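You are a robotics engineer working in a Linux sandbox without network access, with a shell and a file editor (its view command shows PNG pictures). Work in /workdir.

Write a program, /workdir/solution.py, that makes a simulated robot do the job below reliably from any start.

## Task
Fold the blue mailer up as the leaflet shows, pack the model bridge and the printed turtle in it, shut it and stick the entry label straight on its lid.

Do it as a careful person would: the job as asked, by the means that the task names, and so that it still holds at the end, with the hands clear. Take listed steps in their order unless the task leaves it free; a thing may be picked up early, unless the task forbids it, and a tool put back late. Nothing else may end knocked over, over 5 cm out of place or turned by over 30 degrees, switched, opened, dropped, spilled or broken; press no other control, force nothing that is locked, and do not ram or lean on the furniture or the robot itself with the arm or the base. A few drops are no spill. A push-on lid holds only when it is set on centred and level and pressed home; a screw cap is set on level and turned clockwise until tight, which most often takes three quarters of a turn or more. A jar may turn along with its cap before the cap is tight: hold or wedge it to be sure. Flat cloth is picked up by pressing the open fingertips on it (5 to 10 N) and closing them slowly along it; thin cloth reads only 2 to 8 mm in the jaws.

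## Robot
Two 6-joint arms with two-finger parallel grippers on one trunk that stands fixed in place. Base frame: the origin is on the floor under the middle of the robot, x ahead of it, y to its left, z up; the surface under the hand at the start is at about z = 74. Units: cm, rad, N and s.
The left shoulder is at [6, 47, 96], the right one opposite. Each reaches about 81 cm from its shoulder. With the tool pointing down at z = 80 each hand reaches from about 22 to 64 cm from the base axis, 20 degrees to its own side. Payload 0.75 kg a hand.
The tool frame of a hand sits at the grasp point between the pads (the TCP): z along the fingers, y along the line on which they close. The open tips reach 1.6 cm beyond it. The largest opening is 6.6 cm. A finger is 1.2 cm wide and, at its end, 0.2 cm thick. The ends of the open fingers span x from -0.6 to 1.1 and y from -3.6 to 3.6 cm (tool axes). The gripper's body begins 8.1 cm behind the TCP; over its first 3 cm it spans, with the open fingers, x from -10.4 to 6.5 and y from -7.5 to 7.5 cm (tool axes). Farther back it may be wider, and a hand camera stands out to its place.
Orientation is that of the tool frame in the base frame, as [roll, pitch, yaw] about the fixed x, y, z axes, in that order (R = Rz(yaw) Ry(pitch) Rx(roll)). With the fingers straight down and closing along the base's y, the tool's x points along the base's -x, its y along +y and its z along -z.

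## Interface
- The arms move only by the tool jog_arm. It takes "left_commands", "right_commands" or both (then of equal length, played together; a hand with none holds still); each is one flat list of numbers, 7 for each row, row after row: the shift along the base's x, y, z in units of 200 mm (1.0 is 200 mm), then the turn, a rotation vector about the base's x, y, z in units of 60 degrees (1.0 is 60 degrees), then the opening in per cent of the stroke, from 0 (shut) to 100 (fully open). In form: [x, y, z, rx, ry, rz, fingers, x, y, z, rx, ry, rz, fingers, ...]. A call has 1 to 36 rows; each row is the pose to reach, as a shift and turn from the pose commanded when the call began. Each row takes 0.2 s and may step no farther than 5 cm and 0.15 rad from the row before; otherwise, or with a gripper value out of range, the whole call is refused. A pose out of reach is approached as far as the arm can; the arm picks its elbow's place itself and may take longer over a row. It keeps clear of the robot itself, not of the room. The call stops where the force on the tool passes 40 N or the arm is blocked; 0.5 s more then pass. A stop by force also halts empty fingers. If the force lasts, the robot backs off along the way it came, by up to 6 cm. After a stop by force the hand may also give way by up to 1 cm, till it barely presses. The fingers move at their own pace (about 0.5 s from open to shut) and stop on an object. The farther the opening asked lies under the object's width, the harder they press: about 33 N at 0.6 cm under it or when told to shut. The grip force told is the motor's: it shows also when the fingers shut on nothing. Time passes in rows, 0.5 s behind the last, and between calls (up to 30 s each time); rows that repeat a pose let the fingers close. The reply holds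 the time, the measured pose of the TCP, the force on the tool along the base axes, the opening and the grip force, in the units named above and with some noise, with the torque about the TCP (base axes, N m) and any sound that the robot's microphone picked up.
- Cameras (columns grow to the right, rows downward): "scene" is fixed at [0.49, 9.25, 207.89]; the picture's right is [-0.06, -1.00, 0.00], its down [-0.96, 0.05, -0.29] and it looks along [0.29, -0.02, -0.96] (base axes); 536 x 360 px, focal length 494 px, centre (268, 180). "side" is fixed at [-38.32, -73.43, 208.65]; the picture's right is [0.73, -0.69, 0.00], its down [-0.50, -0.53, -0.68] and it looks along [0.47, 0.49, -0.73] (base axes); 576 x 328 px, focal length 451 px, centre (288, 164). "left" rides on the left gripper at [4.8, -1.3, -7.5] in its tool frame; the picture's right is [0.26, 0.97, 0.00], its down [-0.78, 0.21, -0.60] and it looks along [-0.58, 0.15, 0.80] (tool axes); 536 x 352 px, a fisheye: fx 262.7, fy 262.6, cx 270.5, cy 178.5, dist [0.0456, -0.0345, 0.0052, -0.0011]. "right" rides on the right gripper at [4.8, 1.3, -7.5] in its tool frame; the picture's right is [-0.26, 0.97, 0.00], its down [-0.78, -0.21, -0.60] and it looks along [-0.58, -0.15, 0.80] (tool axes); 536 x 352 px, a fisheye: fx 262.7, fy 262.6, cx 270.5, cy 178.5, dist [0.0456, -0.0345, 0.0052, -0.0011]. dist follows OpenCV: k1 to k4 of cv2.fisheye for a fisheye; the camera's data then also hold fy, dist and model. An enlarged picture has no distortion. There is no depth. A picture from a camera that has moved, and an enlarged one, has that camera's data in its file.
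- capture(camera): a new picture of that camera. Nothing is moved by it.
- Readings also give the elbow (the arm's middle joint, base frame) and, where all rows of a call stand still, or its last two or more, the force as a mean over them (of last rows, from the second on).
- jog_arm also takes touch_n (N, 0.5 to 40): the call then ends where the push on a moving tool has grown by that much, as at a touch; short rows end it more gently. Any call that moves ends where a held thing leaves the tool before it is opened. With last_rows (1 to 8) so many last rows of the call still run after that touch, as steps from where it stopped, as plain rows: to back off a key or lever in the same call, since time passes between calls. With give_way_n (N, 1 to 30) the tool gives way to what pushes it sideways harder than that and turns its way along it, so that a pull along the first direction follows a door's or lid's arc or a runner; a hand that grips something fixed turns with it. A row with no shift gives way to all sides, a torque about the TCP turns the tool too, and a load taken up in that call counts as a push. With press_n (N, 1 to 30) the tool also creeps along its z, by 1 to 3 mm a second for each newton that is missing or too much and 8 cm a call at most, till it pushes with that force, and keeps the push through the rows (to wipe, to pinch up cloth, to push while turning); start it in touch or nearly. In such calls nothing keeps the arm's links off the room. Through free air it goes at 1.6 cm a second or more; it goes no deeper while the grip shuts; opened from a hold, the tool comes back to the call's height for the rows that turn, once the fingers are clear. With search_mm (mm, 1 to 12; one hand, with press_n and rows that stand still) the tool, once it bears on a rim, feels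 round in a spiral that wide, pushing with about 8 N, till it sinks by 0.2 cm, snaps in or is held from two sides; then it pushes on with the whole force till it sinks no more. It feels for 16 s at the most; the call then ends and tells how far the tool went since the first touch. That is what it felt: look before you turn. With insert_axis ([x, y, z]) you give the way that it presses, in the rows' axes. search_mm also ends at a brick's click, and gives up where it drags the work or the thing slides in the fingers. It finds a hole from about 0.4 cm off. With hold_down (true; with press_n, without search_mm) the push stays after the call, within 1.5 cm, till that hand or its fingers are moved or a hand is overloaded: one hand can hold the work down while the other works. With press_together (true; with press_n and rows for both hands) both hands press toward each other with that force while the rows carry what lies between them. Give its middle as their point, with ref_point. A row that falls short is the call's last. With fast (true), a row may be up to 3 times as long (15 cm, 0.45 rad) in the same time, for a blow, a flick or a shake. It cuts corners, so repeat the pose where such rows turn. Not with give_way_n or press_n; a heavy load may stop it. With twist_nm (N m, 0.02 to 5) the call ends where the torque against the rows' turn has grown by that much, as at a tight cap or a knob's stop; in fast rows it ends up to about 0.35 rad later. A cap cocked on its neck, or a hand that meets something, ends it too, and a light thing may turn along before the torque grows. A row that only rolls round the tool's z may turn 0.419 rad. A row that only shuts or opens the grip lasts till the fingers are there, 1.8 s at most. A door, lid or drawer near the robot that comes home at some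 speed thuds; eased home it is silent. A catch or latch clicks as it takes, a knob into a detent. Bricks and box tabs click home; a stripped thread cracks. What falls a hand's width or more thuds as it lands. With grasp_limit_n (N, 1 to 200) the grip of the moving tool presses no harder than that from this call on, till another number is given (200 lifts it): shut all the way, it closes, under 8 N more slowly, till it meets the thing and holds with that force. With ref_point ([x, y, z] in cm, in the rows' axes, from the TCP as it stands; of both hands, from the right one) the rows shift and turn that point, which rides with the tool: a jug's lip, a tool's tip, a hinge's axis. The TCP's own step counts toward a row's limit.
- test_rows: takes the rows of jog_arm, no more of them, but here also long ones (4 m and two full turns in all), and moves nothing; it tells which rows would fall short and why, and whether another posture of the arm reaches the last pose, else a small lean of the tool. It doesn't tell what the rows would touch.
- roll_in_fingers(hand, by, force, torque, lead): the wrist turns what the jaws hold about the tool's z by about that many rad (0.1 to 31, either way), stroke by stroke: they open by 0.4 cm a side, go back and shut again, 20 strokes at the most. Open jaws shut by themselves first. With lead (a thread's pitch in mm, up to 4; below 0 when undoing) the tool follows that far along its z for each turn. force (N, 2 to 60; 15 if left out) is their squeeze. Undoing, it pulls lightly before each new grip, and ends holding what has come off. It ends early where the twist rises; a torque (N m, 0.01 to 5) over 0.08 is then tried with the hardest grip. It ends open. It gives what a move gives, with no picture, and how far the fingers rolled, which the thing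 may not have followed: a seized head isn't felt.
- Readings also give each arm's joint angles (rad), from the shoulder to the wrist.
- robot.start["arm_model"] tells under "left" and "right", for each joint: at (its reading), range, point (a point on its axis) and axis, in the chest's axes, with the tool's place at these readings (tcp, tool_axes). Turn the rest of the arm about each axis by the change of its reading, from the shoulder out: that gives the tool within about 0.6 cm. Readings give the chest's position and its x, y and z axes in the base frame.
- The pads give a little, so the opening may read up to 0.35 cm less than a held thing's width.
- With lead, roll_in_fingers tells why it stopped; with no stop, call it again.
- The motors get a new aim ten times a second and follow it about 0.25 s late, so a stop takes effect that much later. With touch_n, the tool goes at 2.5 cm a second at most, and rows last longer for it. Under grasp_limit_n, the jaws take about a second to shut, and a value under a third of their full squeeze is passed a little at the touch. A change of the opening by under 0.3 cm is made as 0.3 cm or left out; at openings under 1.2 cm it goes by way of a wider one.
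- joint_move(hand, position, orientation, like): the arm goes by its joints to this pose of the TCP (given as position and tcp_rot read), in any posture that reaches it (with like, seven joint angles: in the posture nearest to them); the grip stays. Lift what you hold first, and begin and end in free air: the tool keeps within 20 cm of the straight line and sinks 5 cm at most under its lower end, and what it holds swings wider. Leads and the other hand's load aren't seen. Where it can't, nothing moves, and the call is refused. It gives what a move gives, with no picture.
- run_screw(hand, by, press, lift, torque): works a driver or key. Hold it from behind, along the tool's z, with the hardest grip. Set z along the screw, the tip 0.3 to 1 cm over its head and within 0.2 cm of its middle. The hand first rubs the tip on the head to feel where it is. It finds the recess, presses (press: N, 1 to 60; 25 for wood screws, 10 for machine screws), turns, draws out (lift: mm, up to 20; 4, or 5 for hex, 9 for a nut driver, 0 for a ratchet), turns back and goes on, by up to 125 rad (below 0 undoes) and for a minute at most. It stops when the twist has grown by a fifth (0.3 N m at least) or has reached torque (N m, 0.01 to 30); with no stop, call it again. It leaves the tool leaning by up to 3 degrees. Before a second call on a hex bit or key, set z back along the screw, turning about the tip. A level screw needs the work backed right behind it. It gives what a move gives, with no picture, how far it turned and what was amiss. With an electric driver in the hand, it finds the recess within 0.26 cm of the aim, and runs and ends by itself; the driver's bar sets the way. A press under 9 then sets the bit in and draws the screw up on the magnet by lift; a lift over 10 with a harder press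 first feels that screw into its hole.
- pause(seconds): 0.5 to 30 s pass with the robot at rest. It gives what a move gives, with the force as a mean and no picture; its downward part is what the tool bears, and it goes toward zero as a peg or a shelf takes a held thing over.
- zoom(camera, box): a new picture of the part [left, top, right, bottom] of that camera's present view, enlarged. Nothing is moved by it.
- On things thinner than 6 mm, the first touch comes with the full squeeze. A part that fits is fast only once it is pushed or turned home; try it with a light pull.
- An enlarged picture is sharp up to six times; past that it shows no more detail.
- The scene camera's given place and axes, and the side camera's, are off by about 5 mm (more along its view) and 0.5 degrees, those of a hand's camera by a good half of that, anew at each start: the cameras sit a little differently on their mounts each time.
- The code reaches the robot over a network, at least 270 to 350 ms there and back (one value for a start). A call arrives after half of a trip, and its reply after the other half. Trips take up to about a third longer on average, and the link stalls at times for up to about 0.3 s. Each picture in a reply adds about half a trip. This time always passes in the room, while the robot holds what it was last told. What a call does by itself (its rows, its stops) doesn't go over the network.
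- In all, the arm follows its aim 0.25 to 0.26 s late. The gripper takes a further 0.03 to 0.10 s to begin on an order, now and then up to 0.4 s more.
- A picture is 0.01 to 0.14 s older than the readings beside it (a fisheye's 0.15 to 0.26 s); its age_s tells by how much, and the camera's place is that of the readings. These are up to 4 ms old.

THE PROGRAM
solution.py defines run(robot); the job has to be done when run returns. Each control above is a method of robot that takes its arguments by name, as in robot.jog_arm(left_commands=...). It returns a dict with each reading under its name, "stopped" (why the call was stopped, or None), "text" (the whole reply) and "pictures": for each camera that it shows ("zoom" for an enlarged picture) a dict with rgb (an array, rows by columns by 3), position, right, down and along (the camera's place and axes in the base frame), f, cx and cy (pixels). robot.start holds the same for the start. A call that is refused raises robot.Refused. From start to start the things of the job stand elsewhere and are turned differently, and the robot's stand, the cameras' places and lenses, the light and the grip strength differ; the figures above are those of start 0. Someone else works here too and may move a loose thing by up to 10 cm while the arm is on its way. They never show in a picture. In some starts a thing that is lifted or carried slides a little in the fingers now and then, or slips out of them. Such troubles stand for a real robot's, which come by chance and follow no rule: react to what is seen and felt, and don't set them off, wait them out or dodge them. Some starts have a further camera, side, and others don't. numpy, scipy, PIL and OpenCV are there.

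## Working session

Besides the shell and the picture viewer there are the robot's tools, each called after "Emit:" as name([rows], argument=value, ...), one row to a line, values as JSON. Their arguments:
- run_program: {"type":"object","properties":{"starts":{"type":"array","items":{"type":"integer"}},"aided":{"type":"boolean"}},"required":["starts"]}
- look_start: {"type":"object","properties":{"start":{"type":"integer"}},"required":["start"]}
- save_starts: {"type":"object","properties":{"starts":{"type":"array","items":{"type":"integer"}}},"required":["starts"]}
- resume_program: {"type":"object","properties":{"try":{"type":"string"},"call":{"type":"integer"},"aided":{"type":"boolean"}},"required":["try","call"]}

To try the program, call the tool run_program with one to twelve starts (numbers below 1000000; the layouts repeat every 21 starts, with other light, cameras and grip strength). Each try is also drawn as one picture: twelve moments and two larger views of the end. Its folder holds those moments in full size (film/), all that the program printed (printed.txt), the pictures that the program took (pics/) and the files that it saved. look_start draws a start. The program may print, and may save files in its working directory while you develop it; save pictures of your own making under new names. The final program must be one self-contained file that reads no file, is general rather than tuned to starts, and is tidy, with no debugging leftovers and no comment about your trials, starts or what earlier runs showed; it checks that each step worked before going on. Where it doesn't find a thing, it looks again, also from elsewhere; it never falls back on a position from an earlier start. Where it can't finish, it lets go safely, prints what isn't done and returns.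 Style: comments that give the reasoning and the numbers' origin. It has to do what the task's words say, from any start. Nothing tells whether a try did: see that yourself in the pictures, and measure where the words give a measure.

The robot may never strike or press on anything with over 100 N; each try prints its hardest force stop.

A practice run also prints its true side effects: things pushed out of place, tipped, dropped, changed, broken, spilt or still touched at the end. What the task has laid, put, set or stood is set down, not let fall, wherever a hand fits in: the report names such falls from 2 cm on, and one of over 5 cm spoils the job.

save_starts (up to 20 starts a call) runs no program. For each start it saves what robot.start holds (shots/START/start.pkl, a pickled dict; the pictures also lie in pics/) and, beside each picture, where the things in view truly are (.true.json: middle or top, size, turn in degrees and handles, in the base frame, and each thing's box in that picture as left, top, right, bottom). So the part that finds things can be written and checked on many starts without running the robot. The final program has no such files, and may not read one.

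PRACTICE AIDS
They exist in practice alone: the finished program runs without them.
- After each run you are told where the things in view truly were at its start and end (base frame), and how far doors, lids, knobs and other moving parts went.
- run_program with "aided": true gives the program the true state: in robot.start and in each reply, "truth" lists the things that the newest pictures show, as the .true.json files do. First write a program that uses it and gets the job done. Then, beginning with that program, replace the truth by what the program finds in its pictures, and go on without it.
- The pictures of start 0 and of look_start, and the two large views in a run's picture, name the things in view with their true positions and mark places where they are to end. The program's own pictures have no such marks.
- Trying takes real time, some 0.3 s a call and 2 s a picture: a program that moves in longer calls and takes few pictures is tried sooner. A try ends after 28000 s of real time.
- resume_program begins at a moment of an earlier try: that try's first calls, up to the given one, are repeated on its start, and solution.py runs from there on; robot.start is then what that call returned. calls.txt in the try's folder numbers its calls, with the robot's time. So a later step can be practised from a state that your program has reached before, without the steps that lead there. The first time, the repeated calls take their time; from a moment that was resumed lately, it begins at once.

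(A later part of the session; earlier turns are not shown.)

```bash
cd /workdir && cat src/40_fold.py src/45_label.py src/50_place.py
```

```text
# ---------------------------------------------------------------- folding
# A fold is a list of moves in the mailer frame for a working and a holding hand. All
# poses are written for the right hand at the right end, and mirrored for the left hand.
# A crease keeps 0.57 of its fold beyond the first 10 degrees, and 0.65 if it is held
# there for a while. So what has to stand by itself is folded to about 150 degrees.

DWELL = 45                                # rows (9 s) in which a crease takes all the set it will


class Move:
    """Poses for the working hand, the holding hand or both, with options for Rig.move."""

    def __init__(self, work=(), hold=(), **options):
        self.work, self.hold = ([p] if isinstance(p, Pose) else list(p) for p in (work, hold))
        self.options = options

    def within(self, frame):
        """The same move of the right hand and its helper, made in a frame that the mailer's places."""
        return Move([pose.placed(frame) for pose in self.work],
                    [pose.mirrored().placed(frame).mirrored() for pose in self.hold], **self.options)

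    def paths(self, worker):
        return {hand: [p if hand == "right" else p.mirrored() for p in poses]
                for hand, poses in ((worker, self.work), (OTHER[worker], self.hold)) if poses}


def outside(folds, panel, u, v):
    """A point of a panel's outer face and the face's normal, with the creases at `folds`."""
    place = Mailer(Frame(), folds).panel(panel)
    return place((u, v, 0)), -place.R[:, 2]


def against(point, normal, R, depth, force):
    """Shut fingers that bear on a face with their flank, `depth` behind their ends."""
    half_sizes = np.array([0.6 + 0.4 * depth, 0.2 + 0.44 * depth])
    middle = point + normal * (half_sizes @ np.abs(normal @ R[:, :2]))
    return Pose(middle + depth * R[:, 2], R, force=-force * normal)


def lift_edge(crease, end, v, hold):
    """Crease a flap that lies flat, so that its edge stays about 2 cm off the table.

    No finger gets under the card. So one pushes the edge toward the crease, three times
    as hard as the crease resists, and takes it up by friction. A fresh crease resists
    most at 13 degrees, and a third less once it has given.
    """
    def edge(angle, out=0.0, push=0.0):
        turn, moment = ry(-angle), np.interp(angle, [0, 16, 26], [0, 22, 12]) * bool(push)
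        return Pose(turn @ U * (end - crease + out) + (crease, v, 0.1), axes(-90, 5, -9), 3.5, U,
                    turn @ (-push, 0, moment / (end - crease)))

    return [Move(edge(0, 0.9).raised(2.2)),
            Move([edge(0, 0.9), edge(0).pushing((-2, 0, -3))], step=0.5),
            Move([edge(0).pushing((-10, 0, -4))] + [edge(a, 0, min(10 + a / 2, 18)) for a in range(4, 43, 4)],
                 hold.pushing(hold.force - 10 * U), step=0.55, rest=DWELL // 3),
            Move([edge(30, -0.2, 8), edge(22), edge(20, 2.3)], hold),
            Move(edge(20, 2.3).shifted((4, 0.5, 0)), step=2)]      # from here its camera sees the flap's slope


def lift_wing():
    hold = Pose((4, 15.7, 0.6), axes(0, 30), 2, force=-25 * UP)
    first, *rest = lift_edge(WING_U, WING_END, 15.7, hold)
    return [Move(first.work, hold.raised(2)), Move(hold=[hold.raised(0), hold], step=0.5), *rest,
            Move(hold=hold.raised(2))]


def raise_back_wall():
    """Grip the lid by its wing and swing the back wall over, with the lid leaning back.

    The lid has to be bent back to pass the holding hand, and that also keeps it out of the
    way later. First the whole blank is tipped up about the front wall, which creases that.
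    """
    def grip(back=0, lid=0, tip=0, wing=None, u=8.9, gap=0.0, push=0.0):
        wing = np.interp(tip + back + lid, [0, 40, 90], [45, 30, 5]) if wing is None else wing
        place = (Frame((0, -HALF_V, 0), rx(tip)) @ Frame((0, HALF_V, 0))
                 @ Mailer(Frame(), {"back wall": back, "lid": lid, "right lid wing": wing}).panel("right lid wing"))
        return Pose(place((u, 15.2 + 0.27 * (u - 8.9), CARD / 2)), place.R @ axes(-90, -15, -90), gap,
                    force=rx(back) @ (0, -3 * bool(push), push))

    def under(wing, u):
        return Pose(grip(wing=wing, u=u).p - 0.15 * UP, grip(wing=48).R, 3.0, U)

    front = Pose((0, -6.4, 0.5), axes(-90, 5), 3)
    floor = Pose((0, -2.6, 0.5), axes(0, 0, 12))
    return [Move(under(4, 14.2).raised(2.5), front.raised(2)),
            Move([under(4, 14.2), under(6, 11.0), under(28, 10.6), under(46, 10.6), under(46, 8.9)],
                 [front, front.pushing(-25 * UP)], step=0.7),
            Move(grip(), step=0.4, rest=3),
            Move([grip(tip=a) for a in range(5, 51, 5)], front.pushing(-32 * UP), step=1.5),
            Move([grip(tip=a) for a in range(45, 19, -5)], step=2),
            Move([grip(20, tip=10), grip(25)], [front.raised(4), floor.raised(4)], swing=True),
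            Move(hold=[floor, floor.pushing(-28 * UP)], step=0.7),
            Move([grip(a, push=3) for a in range(40, 81, 10)]
                 + [grip(80, -a, push=12) for a in range(15, 91, 15)]),
            Move([grip(a, lid, push=f) for a, lid, f in ((85, -70, 9), (95, -55, 9), (110, -55, 9), (125, -65, 10),
                                                         (140, -80, 14), (152, -92, 22), (165, -102, 24))], rest=DWELL),
            Move([grip(140, -80), grip(120, -68)]),
            Move([grip(106, -60), grip(106, -60, wing=20)]),
            Move([grip(106, -60, wing=20, gap=6)]), Move([grip(106, -60, wing=20, u=15, gap=6)]),
            Move(hold=floor.raised(3))]


def raise_front_wall():
    """Get a finger under the creased front wall and push it over as far as its ears let it.

    Both hands work at the holder's end, since it finds no room between the two walls.
    """
    def push(angle, force=0.0, reach=4.5):
        point, normal = outside({"front wall": angle}, "front wall", -6.7, -HALF_V - reach)
        R = axes(0, np.interp(angle, [20, 90], [25, 36]), np.interp(angle, [40, 90], [22, 14]))
        return Pose(point, R, 2.6, -V, -force * normal)

    hold = Pose((10, 2.2, 0.5), ry(36) @ axes(-50))
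    return [Move(push(3, reach=6.5).raised(4), hold.raised(3)),
            Move(push(3, reach=6.5), [hold, hold.pushing(-28 * UP)], step=0.8),
            Move([push(8, reach=4.7)] + [push(a, min(a / 4, 4 + a / 20)) for a in range(20, 141, 10)], step=0.8, rest=DWELL),
            Move([push(a) for a in range(125, 70, -15)] + [push(70).raised(4)]),
            Move(hold=hold.backed(4), step=2)]


FRONT_GRIP = Pose((2.5, -HALF_V, 3.4), axes(0, 42), force=-22 * UP)


def grip_front_wall():
    """The best hold on the box: it also keeps the front wall upright."""
    above = FRONT_GRIP.opened(4).shifted(-0.5 * V)
    return [Move(hold=above.raised(5)),
            Move(hold=[above, FRONT_GRIP.opened(0)], rest=3, grasp_limit_n=200),
            Move(hold=FRONT_GRIP)]


def release_front_wall():
    return [Move(hold=[FRONT_GRIP.opened(4), FRONT_GRIP.opened(4).raised(5)], step=1.5)]


def pinch_over(crease, inward, reach, last, rest):
    """Push a flap round an upright crease until it nearly lies on its panel.

    From 40 degrees on, the other finger stays behind that panel and backs it.
    """
    def push(angle, force=0.0):
        along, normal = cosd(angle) * U + sind(angle) * inward, sind(angle) * U - cosd(angle) * inward
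        R = axes(0, np.interp(angle, [0, 120], [34, 28]))
        point = reach * along + CARD / 2 * normal + U * np.clip(2 * sind(angle), 0, 1) + R[:, 2]
        point -= 0.65 * np.clip(3 * cosd(angle), 0, 1) * inward
        return Pose(crease + point, R, (0.65 + point @ inward) * (angle > 40), inward,
                    -force * normal * [1, angle < 90, 1])

    start = push(-20).shifted(0.6 * U)
    return [Move(start.shifted(3.5 * U)),
            Move([start] + [push(a, 4) for a in (*range(0, 121, 20), 135, 148, last)], step=0.8, rest=rest),
            Move([push(a) for a in (140, 115, 90, 70)] + [push(70).shifted((2, 0, 6))], step=1.5)]


def fold_front_ear():
    return pinch_over((EAR_U, -HALF_V, 3.1), V, 3.1, 160, DWELL // 5)


def fold_back_ear():
    """Push the back ear round, low down, so that its soft wall leans little.

    The wall's fold has bent this ear back by 40 degrees, under the lid's wing.
    """
    def push(angle, force=0.0):
        point, normal = outside({"back wall": 90, "right back ear": angle}, "right back ear", EAR_U + 3.1, 6.2)
        R = rx(np.interp(angle, [0, 145], [0, 28])) @ ry(np.interp(angle, [0, 120], [44, 5])) @ axes(-90)
        return against(point, normal, R, 0.4, force)

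    behind = Pose((10.6, 10, 1.5), push(0).R)
    return [Move(behind.shifted(4.5 * U)),
            Move([behind] + [push(a, 4) for a in (*range(0, 121, 20), 135, 155)], step=0.8, rest=DWELL // 2),
            Move([push(a) for a in (140, 115, 90, 70)] + [push(70).shifted((4, 1, 3))], step=1.5)]


def lift_side():
    return lift_edge(TOP_U, INNER_END, -2.6, FRONT_GRIP)


def side_point(outer, roll, u):
    """On the inner wall; its own crease gives way first, the wall top's only round the ears."""
    top = np.interp(roll, [0, 110, 180], [0, 15, 90])
    folds = {"right outer wall": outer, "right wall top": top, "right inner wall": roll - top}
    return outside(folds, "right inner wall", u, np.interp(roll, [40, 120], [0, 1.7]))


def raise_side():
    """Get a finger under the creased side flap and stand the outer wall up."""
    def push(outer, roll, force=0.0, u=19.4):
        point, normal = side_point(outer, roll, u)
        return Pose(point, axes(-90, 5, -np.interp(outer + roll, [60, 130], [26, 15])), 3.5, U, -force * normal)

    return [Move(push(0, 4, u=22.5).raised(3)),
            Move([push(0, 4, u=22.5), push(0, 6, u=19.8), push(0, 30, 3)] + [push(a, 38, 3) for a in range(10, 91, 10)]),
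            Move([push(a, 30) for a in (75, 60, 45, 35)] + [push(35, 30).raised(6)], step=1.5)]


SIDE_GRIP = Pose((8.5, 1.7, 3.0), axes(-90, -3))


def roll_side():
    """Roll the inner wall over the ears with one finger, while the other backs the outer wall."""
    def push(outer, roll, force=0.0):
        point, normal = side_point(outer, roll, 18.8)
        back = np.interp(roll, [30, 60, 90, 150], [12, 10.5, 9.6, 9.0]) if outer == 90 else point[0] + 5
        R = axes(-90, np.interp(roll, [120, 180], [5, -2]), -np.interp(outer + roll, [90, 150, 230, 265], [25, 12, 10, 0]))
        return Pose(point + normal * np.interp(outer + roll, [90, 140], [0.4, 0.1]), R, back - point[0], -U,
                    -force * normal * [roll < 90, 0, 1])

    return [Move(push(30, 25).raised(7)),
            Move([push(30, 25)] + [push(a, 30, 3) for a in (45, 60, 75, 90)]),
            Move([push(90, a, 5) for a in range(45, 181, 15)], step=0.5),
            Move(SIDE_GRIP, rest=4, grasp_limit_n=8)]


def lock_side():
    """Press the ridge of the rolled wall, which the other hand holds lightly, until its tab clicks.

    That takes some 25 N, with which a fingertip would pierce the ridge; so the fingers' flank does it.
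    """
    ridge = Pose((-10.1, -1.9, 6.0), rz(-45) @ ry(58) @ axes(90))
    away = ridge.shifted((8, -3, 4))
    return [Move(hold=[away, ridge.raised(1.2)], swing=True, step=2, rest=2, free=True),
            Move(hold=[ridge.raised(0.4), ridge.pushing(-16 * UP), ridge.pushing(-34 * UP)], rest=4),
            Move(hold=[ridge.raised(1.2), away], step=2),
            Move([SIDE_GRIP.opened(4), SIDE_GRIP.opened(4).shifted((0, -2, 6))], grasp_limit_n=200)]


def fold_wing(lid):
    """Push a wing round from the side, while the lid still leans back and is clear of the holding hand.

    The lid gives by some 20 degrees until the crease yields, and then comes to bear on the other finger.
    """
    crease = Frame((WING_U, HALF_V, WALL + CARD / 2), rx(lid))

    def push(angle, force=0.0):
        turn = rz(-angle)
        point = turn @ (3.7, CARD / 2, 4.2)
        return Pose(point, axes(0, 70), (0.65 - point[1]) * (angle > 50), -V,
                    turn @ V * -force * [1, angle < 90, 1]).placed(crease)

    return [Move(push(-24).shifted(3.5 * U)),
            Move([push(-24)] + [push(a, 4) for a in (*range(0, 121, 20), 135, 148, 156)], step=0.8, rest=DWELL),
            Move([push(a) for a in (140, 115, 90, 70)] + [push(70).shifted(3 * U)], step=1.5)]


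def crease_tuck(lid):
    """Turn the tuck flap over in the grip; pushed, its fresh crease would hold and the lid give way."""
    def grip(tuck, gap=0.0, u=3.5):
        place = Mailer(Frame(), {"back wall": 90, "lid": lid, "tuck flap": tuck}).panel("tuck flap")
        return Pose(place((u, 20.4, CARD / 2)), place.R @ rx(-90) @ axes(180, -68), gap)

    return [Move(grip(0, 5, 9.5)),
            Move([grip(0, 5), grip(0, 1.5), grip(0)], rest=3, grasp_limit_n=200),
            Move([grip(a) for a in range(15, 121, 15)]),
            Move([grip(90), grip(60), grip(55, 3), grip(55, 3).backed(7)])]


RIM_PRESS = Pose((8.35, 0, 6.3), ry(70) @ axes(-90), force=-19 * UP)


def hold_rim():
    """Press the middle of a side wall, just outside the wing's way; held at a corner, the box would turn."""
    return [Move(hold=RIM_PRESS.raised(1.2)), Move(hold=[RIM_PRESS.raised(0.3), RIM_PRESS], step=0.6)]


def shut_lid(start, u=-0.5, tilt=20):
    """Pinch the tuck flap under the lid, one finger on each, and lead it in behind the front wall.

    The flap only folds under the fingertip while the lid is being pushed shut and resists.
    It passes the wall at 106 degrees or more, but must not be folded much further,
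    for its spring is what keeps the lid shut.
    """
    def fetch(lid):
        ridge = outside({"back wall": 90, "lid": lid}, "lid", u, TUCK_V)[0]
        R = rx(np.interp(lid, [-10, 25], [0, -22])) @ axes(0, tilt)
        return Pose(ridge - rx(max(lid, 0)) @ UP * np.interp(lid, [-50, 10], [2.2, 1.4]), R, OPEN, V, -3 * V)

    def pinch(lid, tuck, lean, slack=0.0):
        folds = {"back wall": 90, "lid": lid, "tuck flap": tuck}
        on_flap = outside(folds, "tuck flap", u, TUCK_V + 4.2)[0]
        on_lid, normal = outside(folds, "lid", u, TUCK_V)
        gap = (on_lid - on_flap) @ normal / (rx(lean) @ V @ normal)
        return Pose(on_flap, rx(lean) @ axes(0, tilt), min(gap + slack, OPEN), -V, (0, np.interp(tuck, [60, 98, 120], [0, 4, 2]), -3))

    def press(v, z, lean, gap, force):
        return Pose((u, v, z), rx(lean) @ axes(0, tilt), gap, V, -force * UP)

    return [Move(fetch(start).shifted((8, 2, 5.5))),
            Move([fetch(start).shifted((0, 2, z)) for z in (5.5, 0)] + [fetch(a) for a in np.linspace(start, 30, 9)]),
            Move([pinch(30, 50, -22), pinch(37, 66, -15, 0.7), pinch(43, 82, -5, 0.7), pinch(47, 98, 5, 0.3)], step=0.5),
            Move([pinch(48, 120, 18)], step=0.4),
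            Move([pinch(56, 120, 25), pinch(64, 118, 30)], step=0.5),
            Move([press(0.4, 7.9, 19, 4.9, 5), press(0.2, 7.5, 3, 5.7, 5), press(-1.5, 6.3, 0, 4.2, 8)], step=0.4),
            Move([press(-1.5, 7.6, 0, 4.2, 0), press(-3.3, 7.6, 0, 0, 0), press(-3.3, 6.1, 0, 0, 10)], rest=DWELL // 3),
            Move(hold=[RIM_PRESS.raised(0.3), RIM_PRESS.raised(1).backed(3)]),
            Move(press(-3.3, 11, 0, 0, 0))]


# ---------------------------------------------------------------- the label
# Label frame: x across it, y from its free (barcode) end into the feeder, origin in its middle.

LABEL_ON_LID = Frame((1.8, 0.2, 5.85))


def label_grip(side, pitch, gap=0.0, y=-2.3, z=0.0):
    """Jaws over and under the label's free end, from `side` degrees right of straight on."""
    return Pose((0, y, z), rx(-pitch) @ rz(side) @ rx(90) @ axes(0), gap)


def take_label(side, pitch):
    """The hand is pitched to keep it off the table and the robot's platform; the label bends with it."""
    grip = label_grip(side, pitch, 3)
    return [Move(grip.backed(4.5)),
            Move(grip, rest=2),
            Move(grip.opened(0), rest=4, grasp_limit_n=200),
            Move(grip.opened(0).shifted((0, -6, 2)), step=0.4)]


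def lay_label(side):
    """Set the far end down and hold it there, so that the near end comes off the finger under it."""
    pitch = np.degrees(np.arcsin(sind(26) / cosd(side)))

    def held(slope):
        return label_grip(side, max(slope, pitch), 0, 3.5 - 5.8 * cosd(slope), 5.8 * sind(slope))

    def free(back):
        return Pose(held(5).p - back * V, held(5).R, 1.4, -UP)

    press = Pose((0, 2.5, 0.2), axes(-90, -4, -25))
    return [Move(held(30).raised(2), press.shifted((9, 1, 6))),
            Move([held(a) for a in (30, 20, 12, 5)], step=0.3, rest=2),
            Move(hold=press.raised(3), swing=True, step=2),
            Move(hold=[press, press.pushing(-10 * UP)], step=0.5),
            Move(free(0), rest=3),
            Move(free(3), step=0.4),
            Move(hold=press.raised(2))]



# ---------------------------------------------------------------- where to work
# No one place suits all folds: the arms' reach, the robot's platform, the feeder and the
# leaflet each rule out some. So the mailer is moved to where the next fold has room.

class Stage:
    """Moves that are made with the mailer in one place, and the room that they and the card need."""

    def __init__(self, worker, moves, folds=None):
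        poses = {hand: [pose for move in moves for pose in move.paths(worker).get(hand, [])] for hand in HANDS}
        self.tools = {hand: Frame([pose.tool.p for pose in own], np.array([pose.R for pose in own]))
                      for hand, own in poses.items() if own}
        points = [pose.tool(hand_shape(hand, round(pose.gap)).points) for hand in HANDS for pose in poses[hand]]
        points = np.vstack(points + ([] if folds is None else [Mailer(Frame(), folds).shape.points]))
        self.points = lowest(points, 1.0)
        self.feet = np.vstack([FLOOR, *(pose.p for own in poses.values() for pose in own if pose.p[2] < 1)])

    def ease(self, rig, frame):
        return min(rig[hand].ease(frame @ tools)[1] for hand, tools in self.tools.items())

    def margins(self, bench, frame):
        """What is to spare with the mailer at `frame`, the cheapest sums first."""
        yield bench.on_table(frame(self.feet)) - 0.5
        yield self.ease(bench.rig, frame)
        yield bench.room.distance(frame(self.points)) - 0.4


def lowest(points, spacing):
    """The lowest point of each column: nothing overhangs, so the others need no check."""
    points = points[np.argsort(points[:, 2])]
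    return points[np.unique(np.round(points[:, :2] / spacing), axis=0, return_index=True)[1]]


def margin(bench, stages, frame, least=-np.inf):
    """What all the stages have to spare at `frame`; the sums stop once it is under `least`."""
    for spare in itertools.accumulate((m for stage in stages for m in stage.margins(bench, frame)), min):
        if spare < least:
            break
    return spare


def best_place(bench, stages, enough=2.2):
    """Where the stages have most room, up to `enough`, preferring places near by and square to the robot."""
    def cost(place):
        return 0.02 * abs(place[2] + 90) + 0.02 * np.linalg.norm(place[:2] - bench.mailer.frame.p[:2])

    score, best = -np.inf, None
    places = block(range(24, 57, 2), range(-21, 34, 3), range(-130, -49, 10))
    for _ in range(3):                                # a coarse grid, then twice a finer one round its best
        for place in sorted(places, key=cost):
            if enough - cost(place) <= score:
                break
            worth = min(margin(bench, stages, on_table(*place), score + cost(place)), enough) - cost(place)
            if worth > score:
                score, best = worth, place
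        places = best + block((-2, -1, 0, 1, 2), (-3, -1.5, 0, 1.5, 3), (-5, 0, 5))
    return on_table(*best)


def route(bench, goal):
    """Frames, under 1 cm of travel apart, by which the mailer slides to `goal` clear of the room.

    The grid holds places of the flat blank's middle, about which it turns in the least room.
    """
    def place(frame):
        return np.r_[frame(middle)[:2], frame.yaw]

    middle, low, size, counts = 3.3 * V, np.array([20, -36, 0]), np.array([2, 2, 7.5]), np.array([24, 40, 48])
    outline = lowest(Mailer(Frame(), bench.mailer.folds).shape.points, 2.0) - middle
    spots = block(*(low[i] + size[i] * np.arange(counts[i]) for i in (0, 1)), [TABLE_Z])[:, None]
    spare = np.stack([np.minimum(bench.room.distance(spots + outline @ rz(yaw).T),
                                 bench.on_table(spots + (0.6 * FLOOR - middle) @ rz(yaw).T))
                      for yaw in size[2] * np.arange(counts[2])], -1).reshape(counts)
    toll = np.interp(spare, [-5, 0, 1, 2, 4], [500, 40, 6, 1.5, 0])
    toll[0] = toll[:, 0] = 1e4                        # only the turn wraps round
    steps = block(*3 * [(-1, 0, 1)]).astype(int)
    lengths = np.linalg.norm(steps, axis=1)
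    first, last = (np.round((place(frame) - low) / size).astype(int) for frame in (bench.mailer.frame, goal))
    ahead, before = np.full(counts, 1e6), None
    ahead[tuple(last % counts)] = 0
    while not np.array_equal(ahead, before):
        before = ahead
        ahead = np.minimum(ahead, toll + ndimage.grey_erosion(ahead, structure=-lengths.reshape(3, 3, 3), mode="wrap"))
    cells = [first]
    while ahead[tuple(cells[-1] % counts)] > 0:
        cells.append(cells[-1] + steps[np.argmin(ahead[tuple(((cells[-1] + steps) % counts).T)] + 0.99 * lengths)])
    end = place(goal)
    end[2] = size[2] * cells[-1][2] + wrap(end[2] - size[2] * cells[-1][2])
    way = np.array([place(bench.mailer.frame), *(low + size * cell for cell in cells[1:-1]), end])
    for _ in range(3):
        way[1:-1] = (way[:-2] + 2 * way[1:-1] + way[2:]) / 4
    along = np.r_[0, np.cumsum(np.linalg.norm(np.diff(way, axis=0) * (1, 1, 0.3), axis=1))]
    way = np.column_stack([np.interp(np.linspace(0, along[-1], int(along[-1]) + 2), along, part) for part in way.T])
    return [on_table(*spot) @ Frame(-middle) for spot in way]


def stroke(bench, frames):
    """Tracks for the fingertips of both hands, pressed on flat card, that slide it along the first of `frames`.

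    The farther apart they press, the better the card follows a turn.
    """
    def track(hand, spot):
        poses = []
        for frame in frames:
            pose = Pose(frame((*spot, 0.5)), axes(-90 * SIDE[hand], 20), 1.0)
            q, ease = bench.rig[hand].ease(pose.tool)
            if (min(ease - 0.5, bench.on_table(pose.p[None]) - 2, clearance(bench.rig[hand], q, 1, bench.room) - 1.2) < 0
                    or raised and raised.gap(hand_shape(hand, 1), frame.inv() @ pose.tool) < 1):
                break
            poses.append(pose)
        return poses

    def worth(pair):
        spans = [a.p - b.p for a, b in zip(*pair)]
        count = len(list(itertools.takewhile(lambda d: d[1] > 17, spans)))      # their brackets face each other
        return count * np.linalg.norm(spans[0]) if count > 1 else 0, count

    slabs = Mailer(Frame(), bench.mailer.folds).slabs
    standing = [slab for slab in slabs.values() if slab[:, 2].max() > 0.8]
    raised = standing and Shape(standing)
    spots = [np.mean(PANELS[name][3], 0) for name in PANELS if slabs[name][:, 2].max() <= 0.8 and "top" not in name]
    pair = max(itertools.product(*([track(hand, spot) for spot in spots] for hand in HANDS)), key=worth)
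    if not worth(pair)[0]:
        raise Trouble("the hands find no hold by which to slide the blank")
    return {hand: poses[:worth(pair)[1]] for hand, poses in zip(HANDS, pair)}
```

```bash
cd /workdir && cat src/55_bench.py src/60_job.py
```

```text
# ---------------------------------------------------------------- the bench

# From where each hand looks at the blank to learn its own errors: fingertips, camera's azimuth, tilt, bank.
# They span the postures of the folds, and are high enough for errors of 3 cm.
LOOKS = [(11, 0, 17, 0, 0, 0), (10, 6, 12, 40, 5, 25), (17, 0, 12, 0, 25, 0), (16, -4, 12, -20, 30, 20),
         (6, -2, 12, 0, -12, 15), (7, -8, 14, -50, 0, 0), (3, -9, 15, -90, 0, 0), (11, -8, 12, -90, 0, -32),
         (7, -6, 12, -115, -15, -20)]


class Bench:
    """What lies where on the table, and the ways in which the hands look, travel and shift things."""

    def __init__(self, robot):
        self.robot = robot
        self.rig = Rig(robot)
        self.cameras = {name: Camera(self.rig, name, robot.start["pictures"][name]) for name in ("scene", *HANDS)}
        self.room = Shape([PLATFORM])
        self.table = self.leaflet = self.label = self.mailer = None
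        self.toys = {}                    # name: frame, of those that lie on the table
        self.locked = set()               # creases that cannot move any more
        self.holds = {}                   # hand: the mailer's frame when it took hold of it

    # ---- looking

    def view(self, name, middle=None, size=None):
        """A new picture: of `size` cm round a point, or else of all that the camera sees well."""
        camera = self.cameras[name]
        half = camera.size / 2 * (0.85 if name in HANDS else 1, 1)
        centre = camera.size / 2
        if middle is not None:
            half = np.minimum(half, half / half[1] * size / 2 / camera.grain(middle))
            centre = np.clip(camera.pixels(middle), half, camera.size - half)
        box = [int(n) for n in (*centre - half, *centre + half)]
        return View(self.rig, name, self.robot.zoom(camera=name, box=box)["pictures"]["zoom"])

    def search(self, what, find, *first):
        """Find a thing: in the view given, in the scene with the hands out of the way, then from each free hand."""
        def views():
            yield from first
            self.park()
            yield self.view("scene")
            for hand, (x, y) in itertools.product(set(HANDS) - set(self.holds), ((36, 35), (45, 15))):
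                self.travel({hand: Pose((x, -SIDE[hand] * y, TABLE_Z + 25), axes(-90 * SIDE[hand], -20), OPEN)})
                yield self.view(hand)

        for view in views():
            found = find(view)
            if found is not None:
                return found
        raise Trouble(f"the {what} is nowhere to be seen")

    def survey(self):
        """Find everything, and learn the arms' and cameras' errors from the flat blank."""
        self.park()
        view = self.view("scene")
        table = self.search("table", find_table, view)
        self.table = ConvexHull(table)
        self.leaflet = self.search("leaflet", lambda view: find_leaflet(view, table), view)
        self.look_at_label(view)
        for _ in range(3):
            flat = Mailer(on_table(35, 0, 0))
            self.mailer = self.search("blank", lambda view: find_mailer(view, flat, range(-180, 180, 3)))
            middle = self.mailer.frame(5 * V)
            views = [self.view("scene", middle, 50)]
            above = Frame(np.clip(middle, (33, -8, 0), (40, 8, TABLE_Z)), rz(-90))
            for hand in HANDS:
                for look in LOOKS:
                    pose = Move(Pose(look[:3], axes(*look[3:]), OPEN)).paths(hand)[hand][0].placed(above)
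                    if self.rig[hand].ease(pose.tool)[1] > 0.5:
                        self.travel({hand: pose}, exactly=False)
                        views.append(self.view(hand))
                self.park()
            blank, miss = calibrate(self.rig, views, self.mailer.frame)
            self.mailer = Mailer(blank)
            self.look()
            if miss < 1.0 and apart(blank, self.mailer.frame) < 0.3:
                self.look_at_label(self.view("scene", self.label.p, 30))
                return
        raise Trouble("the cameras do not agree on where the blank lies")

    def look_at_label(self, view):
        self.label = self.search("label", find_label, view)
        self.room = Shape([PLATFORM, self.leaflet, self.label(FEEDER), self.label(block((-3, 3), (-3.5, 3.5), (-7.5, 0)))])

    def look(self, expected=None):
        """Bring the model of the mailer up to date; `expected` names the creases that were just worked on."""
        expected, before = expected or {}, self.mailer
        guess = before.folded(expected)
        doubts = {name: (int(min(angle, before.folds[name])) - 20, int(max(angle, before.folds[name])) + 25)
                  for name, angle in expected.items()}
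        loose = [name for name in guess.showing if name in expected or abs(guess.folds[name]) > 4 and name not in self.locked]
        doubts = {name: doubts[name] for name in doubts if name in loose}
        for again in (False, True):
            corners = np.vstack(list(guess.slabs.values()))
            views = [self.view("scene", (corners.min(0) + corners.max(0)) / 2, np.ptp(corners, axis=0).max() + 6)]
            views += [self.view(hand) for hand in HANDS if np.linalg.norm(self.rig[hand].pose.p - guess.frame.p) < 35]
            self.mailer = fit_mailer(views, guess, loose, doubts)
            if again or agreement(views[0], self.mailer) > 0.75:
                return
            guess = self.search("mailer", lambda view: find_mailer(view, guess, range(-60, 61, 3)), self.view("scene"))

    def look_at_toys(self):
        view = self.view("scene")
        for toy in TOYS:
            place = find_toy(view, toy)
            if place and not self.in_box(place.p):
                self.toys[toy.name] = place

    def in_box(self, point):
        return np.all(np.abs(self.mailer.frame.inv()((*point[:2], TABLE_Z))[:2]) < (HALF_U - 1, HALF_V))

    def on_table(self, points):
        """How far inside the table's edge a set of points lies, or each of several sets."""
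        return -(points[..., :2] @ self.table.equations[:, :2].T + self.table.equations[:, 2]).max(axis=(-2, -1))

    # ---- moving the hands

    def shapes(self, but=None):
        """All that a hand has to keep clear of."""
        toys = [self.toys[toy.name](toy.bulk) for toy in TOYS if toy.name in self.toys and toy is not but]
        return [Shape(self.room.parts + toys)] + ([self.mailer.shape] if self.mailer else [])

    def travel(self, goals, exactly=True):
        """Take hands through free air to poses in the base frame."""
        for leg in Traffic(self.rig, self.shapes()).legs(goals, self.holds):
            if not self.rig.move(leg, step=2.5, swing=True, rest=1, free=True):
                raise Trouble("a hand was stopped on its way")
        for _ in range(4 * exactly):
            if all(np.linalg.norm(self.rig[hand].pose.p - goal.p) < 0.4 for hand, goal in goals.items()):
                break
            self.rig.move(goals, rest=1, free=True)

    def park(self, hands=HANDS):
        goals = {hand: parked(hand).opened(self.rig[hand].gap) for hand in hands
                 if hand not in self.holds and np.linalg.norm(self.rig[hand].target.p - parked(hand).p) > 5}
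        if goals:
            self.travel(goals, exactly=False)

    def placed(self, worker, move, frame=None):
        """A move in the base frame. A hand that holds the mailer stays where it took hold."""
        return {hand: [pose.placed(self.holds.get(hand) or frame or self.mailer.frame) for pose in poses]
                for hand, poses in move.paths(worker).items()}

    def approach(self, worker, move):
        """Go to where a fold begins, and look once more from there. Returns whether the mailer lay still."""
        frame = self.mailer.frame
        self.travel({hand: poses[0] for hand, poses in self.placed(worker, move).items()})
        self.look()
        return apart(frame, self.mailer.frame) < 1.0

    def perform(self, worker, moves, frame=None):
        for move in moves:
            self.rig.move(self.placed(worker, move, frame), **move.options)

    def take_hold(self, hand):
        """Have this hand grip the front wall and press the mailer down by it."""
        if hand in self.holds:
            return
        self.let_go()
        first, *rest = grip_front_wall()
        self.travel({OTHER[hand]: standing_by(OTHER[hand])}, exactly=False)
        if not any(self.approach(OTHER[hand], first) for _ in range(3)):
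            raise Trouble("the mailer does not lie still")
        self.perform(OTHER[hand], rest)
        self.holds[hand] = self.mailer.frame
        self.mailer = self.mailer.folded({"front wall": 90})
        self.look()

    def let_go(self):
        for hand in list(self.holds):
            self.perform(OTHER[hand], release_front_wall())
            del self.holds[hand]

    # ---- moving things

    def bring(self, stage, later=(), holder=None):
        """Have the mailer lie where a stage has room, and if it can be the `later` ones too."""
        for least in (0.9, 0.4, 0.1, 0.1):
            stay = margin(self, [stage], self.mailer.frame) > least
            goal = self.mailer.frame if stay else best_place(self, [stage, *later])
            if not stay and margin(self, [stage, *later], goal) < 1.5:
                goal = best_place(self, [stage])
            frames = [] if stay else route(self, goal)
            outline = lowest(self.mailer.frame.inv()(self.mailer.shape.points), 2.0)
            self.clear_toys(np.vstack([goal(stage.points), *(frame(outline) for frame in frames)]))
            if holder:
                self.take_hold(holder)
            if stay:
                return
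            if holder:
                self.slide(holder, goal)
            else:
                self.drag(goal)
        if stage.ease(self.rig, self.mailer.frame) < 0 or margin(self, [stage], self.mailer.frame) < -0.4:
            raise Trouble("there is no room on the table for the next fold")

    def drag(self, goal):
        """Press the fingertips of both hands on the card and slide it to `goal`, stroke by stroke."""
        for _ in range(12):
            frame, frames = self.mailer.frame, route(self, goal)
            tracks = stroke(self, frames)
            self.travel({hand: track[0].raised(2) for hand, track in tracks.items()})
            self.look()
            if apart(frame, self.mailer.frame) > 1.0:
                continue
            # 14 N hold the card firmly, and 0.45 of that is its friction on the table.
            pulls = {hand: [pose.pushing(6 * unit(way + 1e-3 * UP) - 14 * UP) for pose, way in
                            zip(track, np.gradient([pose.p for pose in track], axis=0))] for hand, track in tracks.items()}
            self.rig.move({hand: [track[0], track[0].pushing(-14 * UP), pulls[hand][0]] for hand, track in tracks.items()})
            through = self.rig.move(pulls, step=3, rest=2)
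            self.rig.move({hand: self.rig[hand].pose.raised(3) for hand in HANDS})
            self.mailer = Mailer(frames[len(tracks["left"]) - 1] if through else frame, self.mailer.folds)
            self.look()
            if len(tracks["left"]) == len(frames):
                return

    def slide(self, hand, goal):
        """Move the mailer by its front wall."""
        self.travel({OTHER[hand]: standing_by(OTHER[hand])}, exactly=False)
        hold = self.mailer.frame.inv() @ self.holds[hand]
        grip = Move(FRONT_GRIP.pushing(-2 * UP)).paths(hand)[hand][0]
        self.rig.move({hand: [grip.placed(frame @ hold) for frame in route(self, goal)]}, step=1.5, rest=2)
        self.holds[hand] = goal @ hold
        self.perform(OTHER[hand], [Move(hold=FRONT_GRIP)])
        self.mailer = Mailer(goal, self.mailer.folds)
        self.look()

    def clear_toys(self, points):
        """Set a toy aside if the card or a hand is going to come near it."""
        def room(place):
            return np.linalg.norm(points[points[:, 2] < TABLE_Z + 4, :2] - place[:2], axis=1).min()

        self.look_at_toys()
        for toy in TOYS:
            if toy.name in self.toys and min(room(corner) for corner in self.toys[toy.name](toy.bulk)) < 2.5:
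                self.let_go()
                self.park(["right"])
                others = np.vstack([self.mailer.shape.points] + [self.toys[name].p for name in self.toys if name != toy.name])
                spots = [spot for spot in block(range(30, 57, 2), range(20, 53, 2), [TABLE_Z])
                         if self.on_table(spot[None]) > 6 and self.room.distance(spot[None]) > 10
                         and np.linalg.norm(others - spot, axis=1).min() > 9]
                if not spots:
                    raise Trouble(f"there is no room to set the {toy.name} aside")
                x, y, _ = max(spots, key=lambda spot: min(room(spot), 8) + min(spot[1], 46) - 0.2 * abs(spot[0] - 46))
                self.carry(toy, lambda: [on_table(x, y, yaw) for yaw in (0, 180)])

    def grips(self, toy, places):
        """The best hand, its grip across the toy, and of `places` the best to set it down at."""
        def worth(choice):
            hand, grip, place = choice
            spare = 2.0
            for pose in (grip.placed(self.toys[toy.name]), grip.opened(toy.width).placed(place)):
                for height in (0, 4, 8):
                    q, ease = self.rig[hand].ease(pose.raised(height).tool)
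                    if ease < 0:
                        return -99
                    spare = min(spare, ease, *(clearance(self.rig[hand], q, pose.gap, shape) + 0.8 for shape in shapes))
            return spare - 1.5 * abs(grip.R[2, 0]) - 4 * abs(grip.R[2, 1])

        shapes = self.shapes(but=toy)
        grips = [Pose((0, 0, 0.45), axes(turn, tilt, bank), toy.width + 2.2)
                 for turn in (0, 180) for tilt in (0, -12, 12, -24, 24, 36) for bank in (0, -12, 12)]
        best = max(itertools.product(["left"], grips, places), key=worth)
        if worth(best) < -2:
            raise Trouble(f"no hand can take the {toy.name} there")
        return best

    def carry(self, toy, places):
        """Take a toy from the table and set it down at one of the frames that `places` gives."""
        for _ in range(4):
            self.toys[toy.name] = self.search(toy.name, lambda view: find_toy(view, toy), self.view("scene"))
            hand, grip, place = self.grips(toy, choices := places())
            arm = self.rig[hand]
            self.travel({hand: grip.placed(self.toys[toy.name]).raised(3).opened(OPEN)})
            lying = find_toy(self.view(hand), toy) or find_toy(self.view("scene"), toy)
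            if not lying or np.linalg.norm(lying.p - self.toys[toy.name].p) > 1.5:
                self.park([hand])
                continue
            take = grip.placed(Frame(lying.p, rz(wrap(lying.yaw - self.toys[toy.name].yaw, 180)) @ self.toys[toy.name].R))
            self.rig.move({hand: [take.raised(2), take]}, rest=1)
            self.rig.move({hand: take.opened(0)}, rest=4, grasp_limit_n=20)
            arm.laden = True
            del self.toys[toy.name]
            try:
                if not self.rig.move({hand: take.opened(0).raised(2)}) or arm.read_gap < toy.width - 1.5:
                    raise Trouble(f"the {toy.name} is not in the fingers")
                height = 7.5 if self.in_box(place.p) else 2.5
                self.travel({hand: grip.placed(place).opened(0).raised(height)})
                put = grip.placed(places()[choices.index(place)]).opened(0)
                self.rig.move({hand: [put.raised(height), put]}, rest=2)
            except Trouble as trouble:
                if arm.read_gap > 1:
                    raise
                print(f"Once more: {trouble}.")
                arm.laden = False
                self.park([hand])
                continue
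            arm.laden = False
            self.rig.move({hand: put.opened(arm.read_gap + 0.8)}, rest=2)
            self.rig.move({hand: put.opened(arm.gap).raised(height + 0.5)}, grasp_limit_n=200)
            if not self.in_box(place.p):
                self.toys[toy.name] = place
            return
        raise Trouble(f"the {toy.name} could not be carried")


# ---------------------------------------------------------------- the job

class Job(Bench):
    """The leaflet's steps. Each is looked at afterwards, and made again if it has not worked."""

    def angle(self, *creases):
        return sum(self.mailer.folds[name] for name in creases)

    def stage(self, worker, moves, folds=None):
        return Stage(worker, moves, {**self.mailer.folds, **(folds or {})})

    def until(self, done, step, failure, tries=3):
        for _ in range(tries):
            if done():
                return
            try:
                step()
            except Trouble as trouble:
                print(f"Once more: {trouble}.")
                self.stand_back()
                self.look()
        if not done():
            raise Trouble(failure)

    def stand_back(self):
        self.let_go()
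        self.park()

    def fold(self, worker, skill, expected, later=(), held=False):
        """Make room for a fold, make it, and see what came of it."""
        holding = grip_front_wall() if held else []
        for _ in range(3):
            self.bring(self.stage(worker, holding + skill()), later, OTHER[worker] if held else None)
            if self.approach(worker, skill()[0]):
                self.perform(worker, skill()[1:])
                self.look(expected)
                return
        raise Trouble("the mailer does not lie still")

    def better_hand(self, *skills):
        """The hand that has more room to work with."""
        def room(hand):
            stages = [self.stage(hand, skill()) for skill in skills]
            return min(1.5, *(margin(self, [stage], best_place(self, [stage])) for stage in stages))

        return max(HANDS, key=room)

    def back_wall(self):
        def swing():
            self.until(lambda: self.angle(wing) > 13,
                       lambda: self.fold(hand, lift_wing, {wing: 24}, [self.stage(hand, raise_back_wall())]),
                       "the lid's wing does not come off the table", 4)
            self.fold(hand, raise_back_wall, {"back wall": 88, "lid": -52, "front wall": 15, wing: 20,
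                                              "left back ear": -45, "right back ear": -45})

        hand = self.better_hand(lift_wing, raise_back_wall)
        wing = hand + " lid wing"
        self.until(lambda: self.angle("back wall") > 70, swing, "the back wall does not stay up")

    def front_wall(self):
        hand = self.better_hand(raise_front_wall)
        self.until(lambda: self.angle("front wall") > 60,
                   lambda: self.fold(hand, raise_front_wall, {"front wall": 85, "left front ear": -12, "right front ear": -12}),
                   "the front wall does not stay up")

    def side_wall(self, hand):
        def roll():
            self.until(lambda: self.angle(outer, top, inner) > 14,
                       lambda: self.fold(hand, lift_side, {inner: 23}, stages[3:], True),
                       f"the {hand} side flap does not come off the table", 4)
            self.until(lambda: self.angle(outer) > 30, lambda: self.fold(hand, raise_side, {outer: 45}, stages[4:], True),
                       f"the {hand} side wall does not stay up")
            self.bring(stages[4], holder=OTHER[hand])
            if self.approach(hand, roll_side()[0]):
                self.perform(hand, roll_side()[1:])
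                self.let_go()
                self.perform(hand, lock_side())
                self.look({outer: 90, top: 92, inner: 88, "back wall": 89})

        outer, top, inner = (f"{hand} {part}" for part in ("outer wall", "wall top", "inner wall"))
        stages = [self.stage(hand, grip_front_wall() + skill()) for skill in (fold_back_ear, fold_front_ear, lift_side, raise_side)]
        stages.append(self.stage(hand, grip_front_wall() + roll_side() + lock_side(), {outer: 45}))
        for skill, ear in ((fold_back_ear, hand + " back ear"), (fold_front_ear, hand + " front ear")):
            self.until(lambda: self.angle(ear) > 72, lambda: self.fold(hand, skill, {ear: 87}, stages, True),
                       f"the {ear} does not stay in")
        clicks = self.rig.clicks
        self.until(lambda: self.rig.clicks > clicks, roll, f"the {hand} side wall does not lock")
        self.mailer = self.mailer.folded({outer: 90, top: 92, inner: 88})
        self.locked |= {outer, top, inner}

    def pack(self, toy):
        def places():
            self.look()
            return [self.mailer.frame @ toy.place @ Frame(R=rz(turn)) for turn in (0, 180)]

        def packed():
            self.park()
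            middle, area = toy_patch(self.view("scene", self.mailer.frame.p, 25), toy)
            return area > 4 and self.in_box(middle)

        self.let_go()
        self.until(packed, lambda: self.carry(toy, places), f"the {toy.name} is not in the box")

    def wing(self, hand):
        name = hand + " lid wing"
        self.until(lambda: self.angle(name) > 82,
                   lambda: self.fold(hand, lambda: fold_wing(self.angle("lid")), {name: 91, "lid": self.angle("lid") - 5}, held=True),
                   f"the {name} does not stay in")

    def tuck(self):
        self.until(lambda: self.angle("tuck flap") > 42,
                   lambda: self.fold("right", lambda: crease_tuck(self.angle("lid")), {"tuck flap": 56, "lid": -45}, held=True),
                   "the tuck flap does not take a crease")

    def label_way(self):
        """From which side and how steeply the hand best takes the label."""
        def worth(way):
            stage = Stage("right", take_label(*way))
            spare = min(1.5, stage.ease(self.rig, self.label), room.distance(self.label(stage.points)) - 0.4)
            return spare - 0.02 * way[1] - 0.005 * abs(way[0] - 45)

        room = Shape([PLATFORM, self.leaflet])
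        return max(itertools.product((0, 20, 45), (17, 25, 33, 41)), key=worth)

    def lid(self):
        def shut():
            moves = hold_rim() + shut_lid(self.angle("lid"))
            laying = [move.within(LABEL_ON_LID) for move in lay_label(self.label_way()[0])]
            self.bring(self.stage("right", moves + laying), holder="left")
            self.let_go()
            self.look()
            if self.approach("right", Move(shut_lid(self.angle("lid"))[0].work, hold_rim()[0].hold)):
                self.perform("right", hold_rim() + shut_lid(self.angle("lid"))[1:])
                self.park()
                self.look({"lid": 91, "tuck flap": 88})

        self.until(lambda: self.angle("lid") > 84, shut, "the lid does not stay shut")

    def stick_label(self):
        self.park()
        self.look_at_label(self.view("scene", self.label.p, 30))
        side, pitch = self.label_way()
        first, *rest = take_label(side, pitch)
        self.travel({"right": first.work[0].placed(self.label)})
        self.perform("right", rest, self.label)
        first, *rest = lay_label(side)
        self.look()
        self.approach("right", first.within(LABEL_ON_LID))
        self.perform("right", rest, self.mailer.frame @ LABEL_ON_LID)
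        self.park()

    def make_room_to_pack(self):
        self.mailer = self.mailer.folded({"front wall": 90, "back wall": 90})
        self.locked |= {"front wall", "back wall"}
        down = [Pose(toy.place.p + z * UP, axes(turn), toy.width) for toy, turn in zip(TOYS, (-90, 180)) for z in (0.5, 8)]
        self.bring(self.stage("left", [Move([pose.mirrored() for pose in down])]), holder="right")

    def steps(self):
        return [("find everything", self.survey),
                ("fold the back wall up", self.back_wall),
                ("fold the front wall up", self.front_wall),
                *((f"fold and lock the {hand} side wall", functools.partial(self.side_wall, hand)) for hand in HANDS[::-1]),
                ("bring the box within reach", self.make_room_to_pack),
                *((f"pack the {toy.name}", functools.partial(self.pack, toy)) for toy in TOYS),
                ("fold the lid's left wing", functools.partial(self.wing, "left")),
                ("crease the tuck flap", self.tuck),
                ("fold the lid's right wing", functools.partial(self.wing, "right")),
                ("shut the lid", self.lid),
                ("stick the label on", self.stick_label)]


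def run(robot):
    job = Job(robot)
    steps = job.steps()
    try:
        while steps:
            steps[0][1]()
            del steps[0]
    except (Trouble, robot.Refused) as trouble:
        print(f"Stopped, because {trouble}. Not done: {'; '.join(name for name, _ in steps)}.")
        job.stand_back()
    else:
        print("The mailer is folded, packed, shut and labelled.")
```

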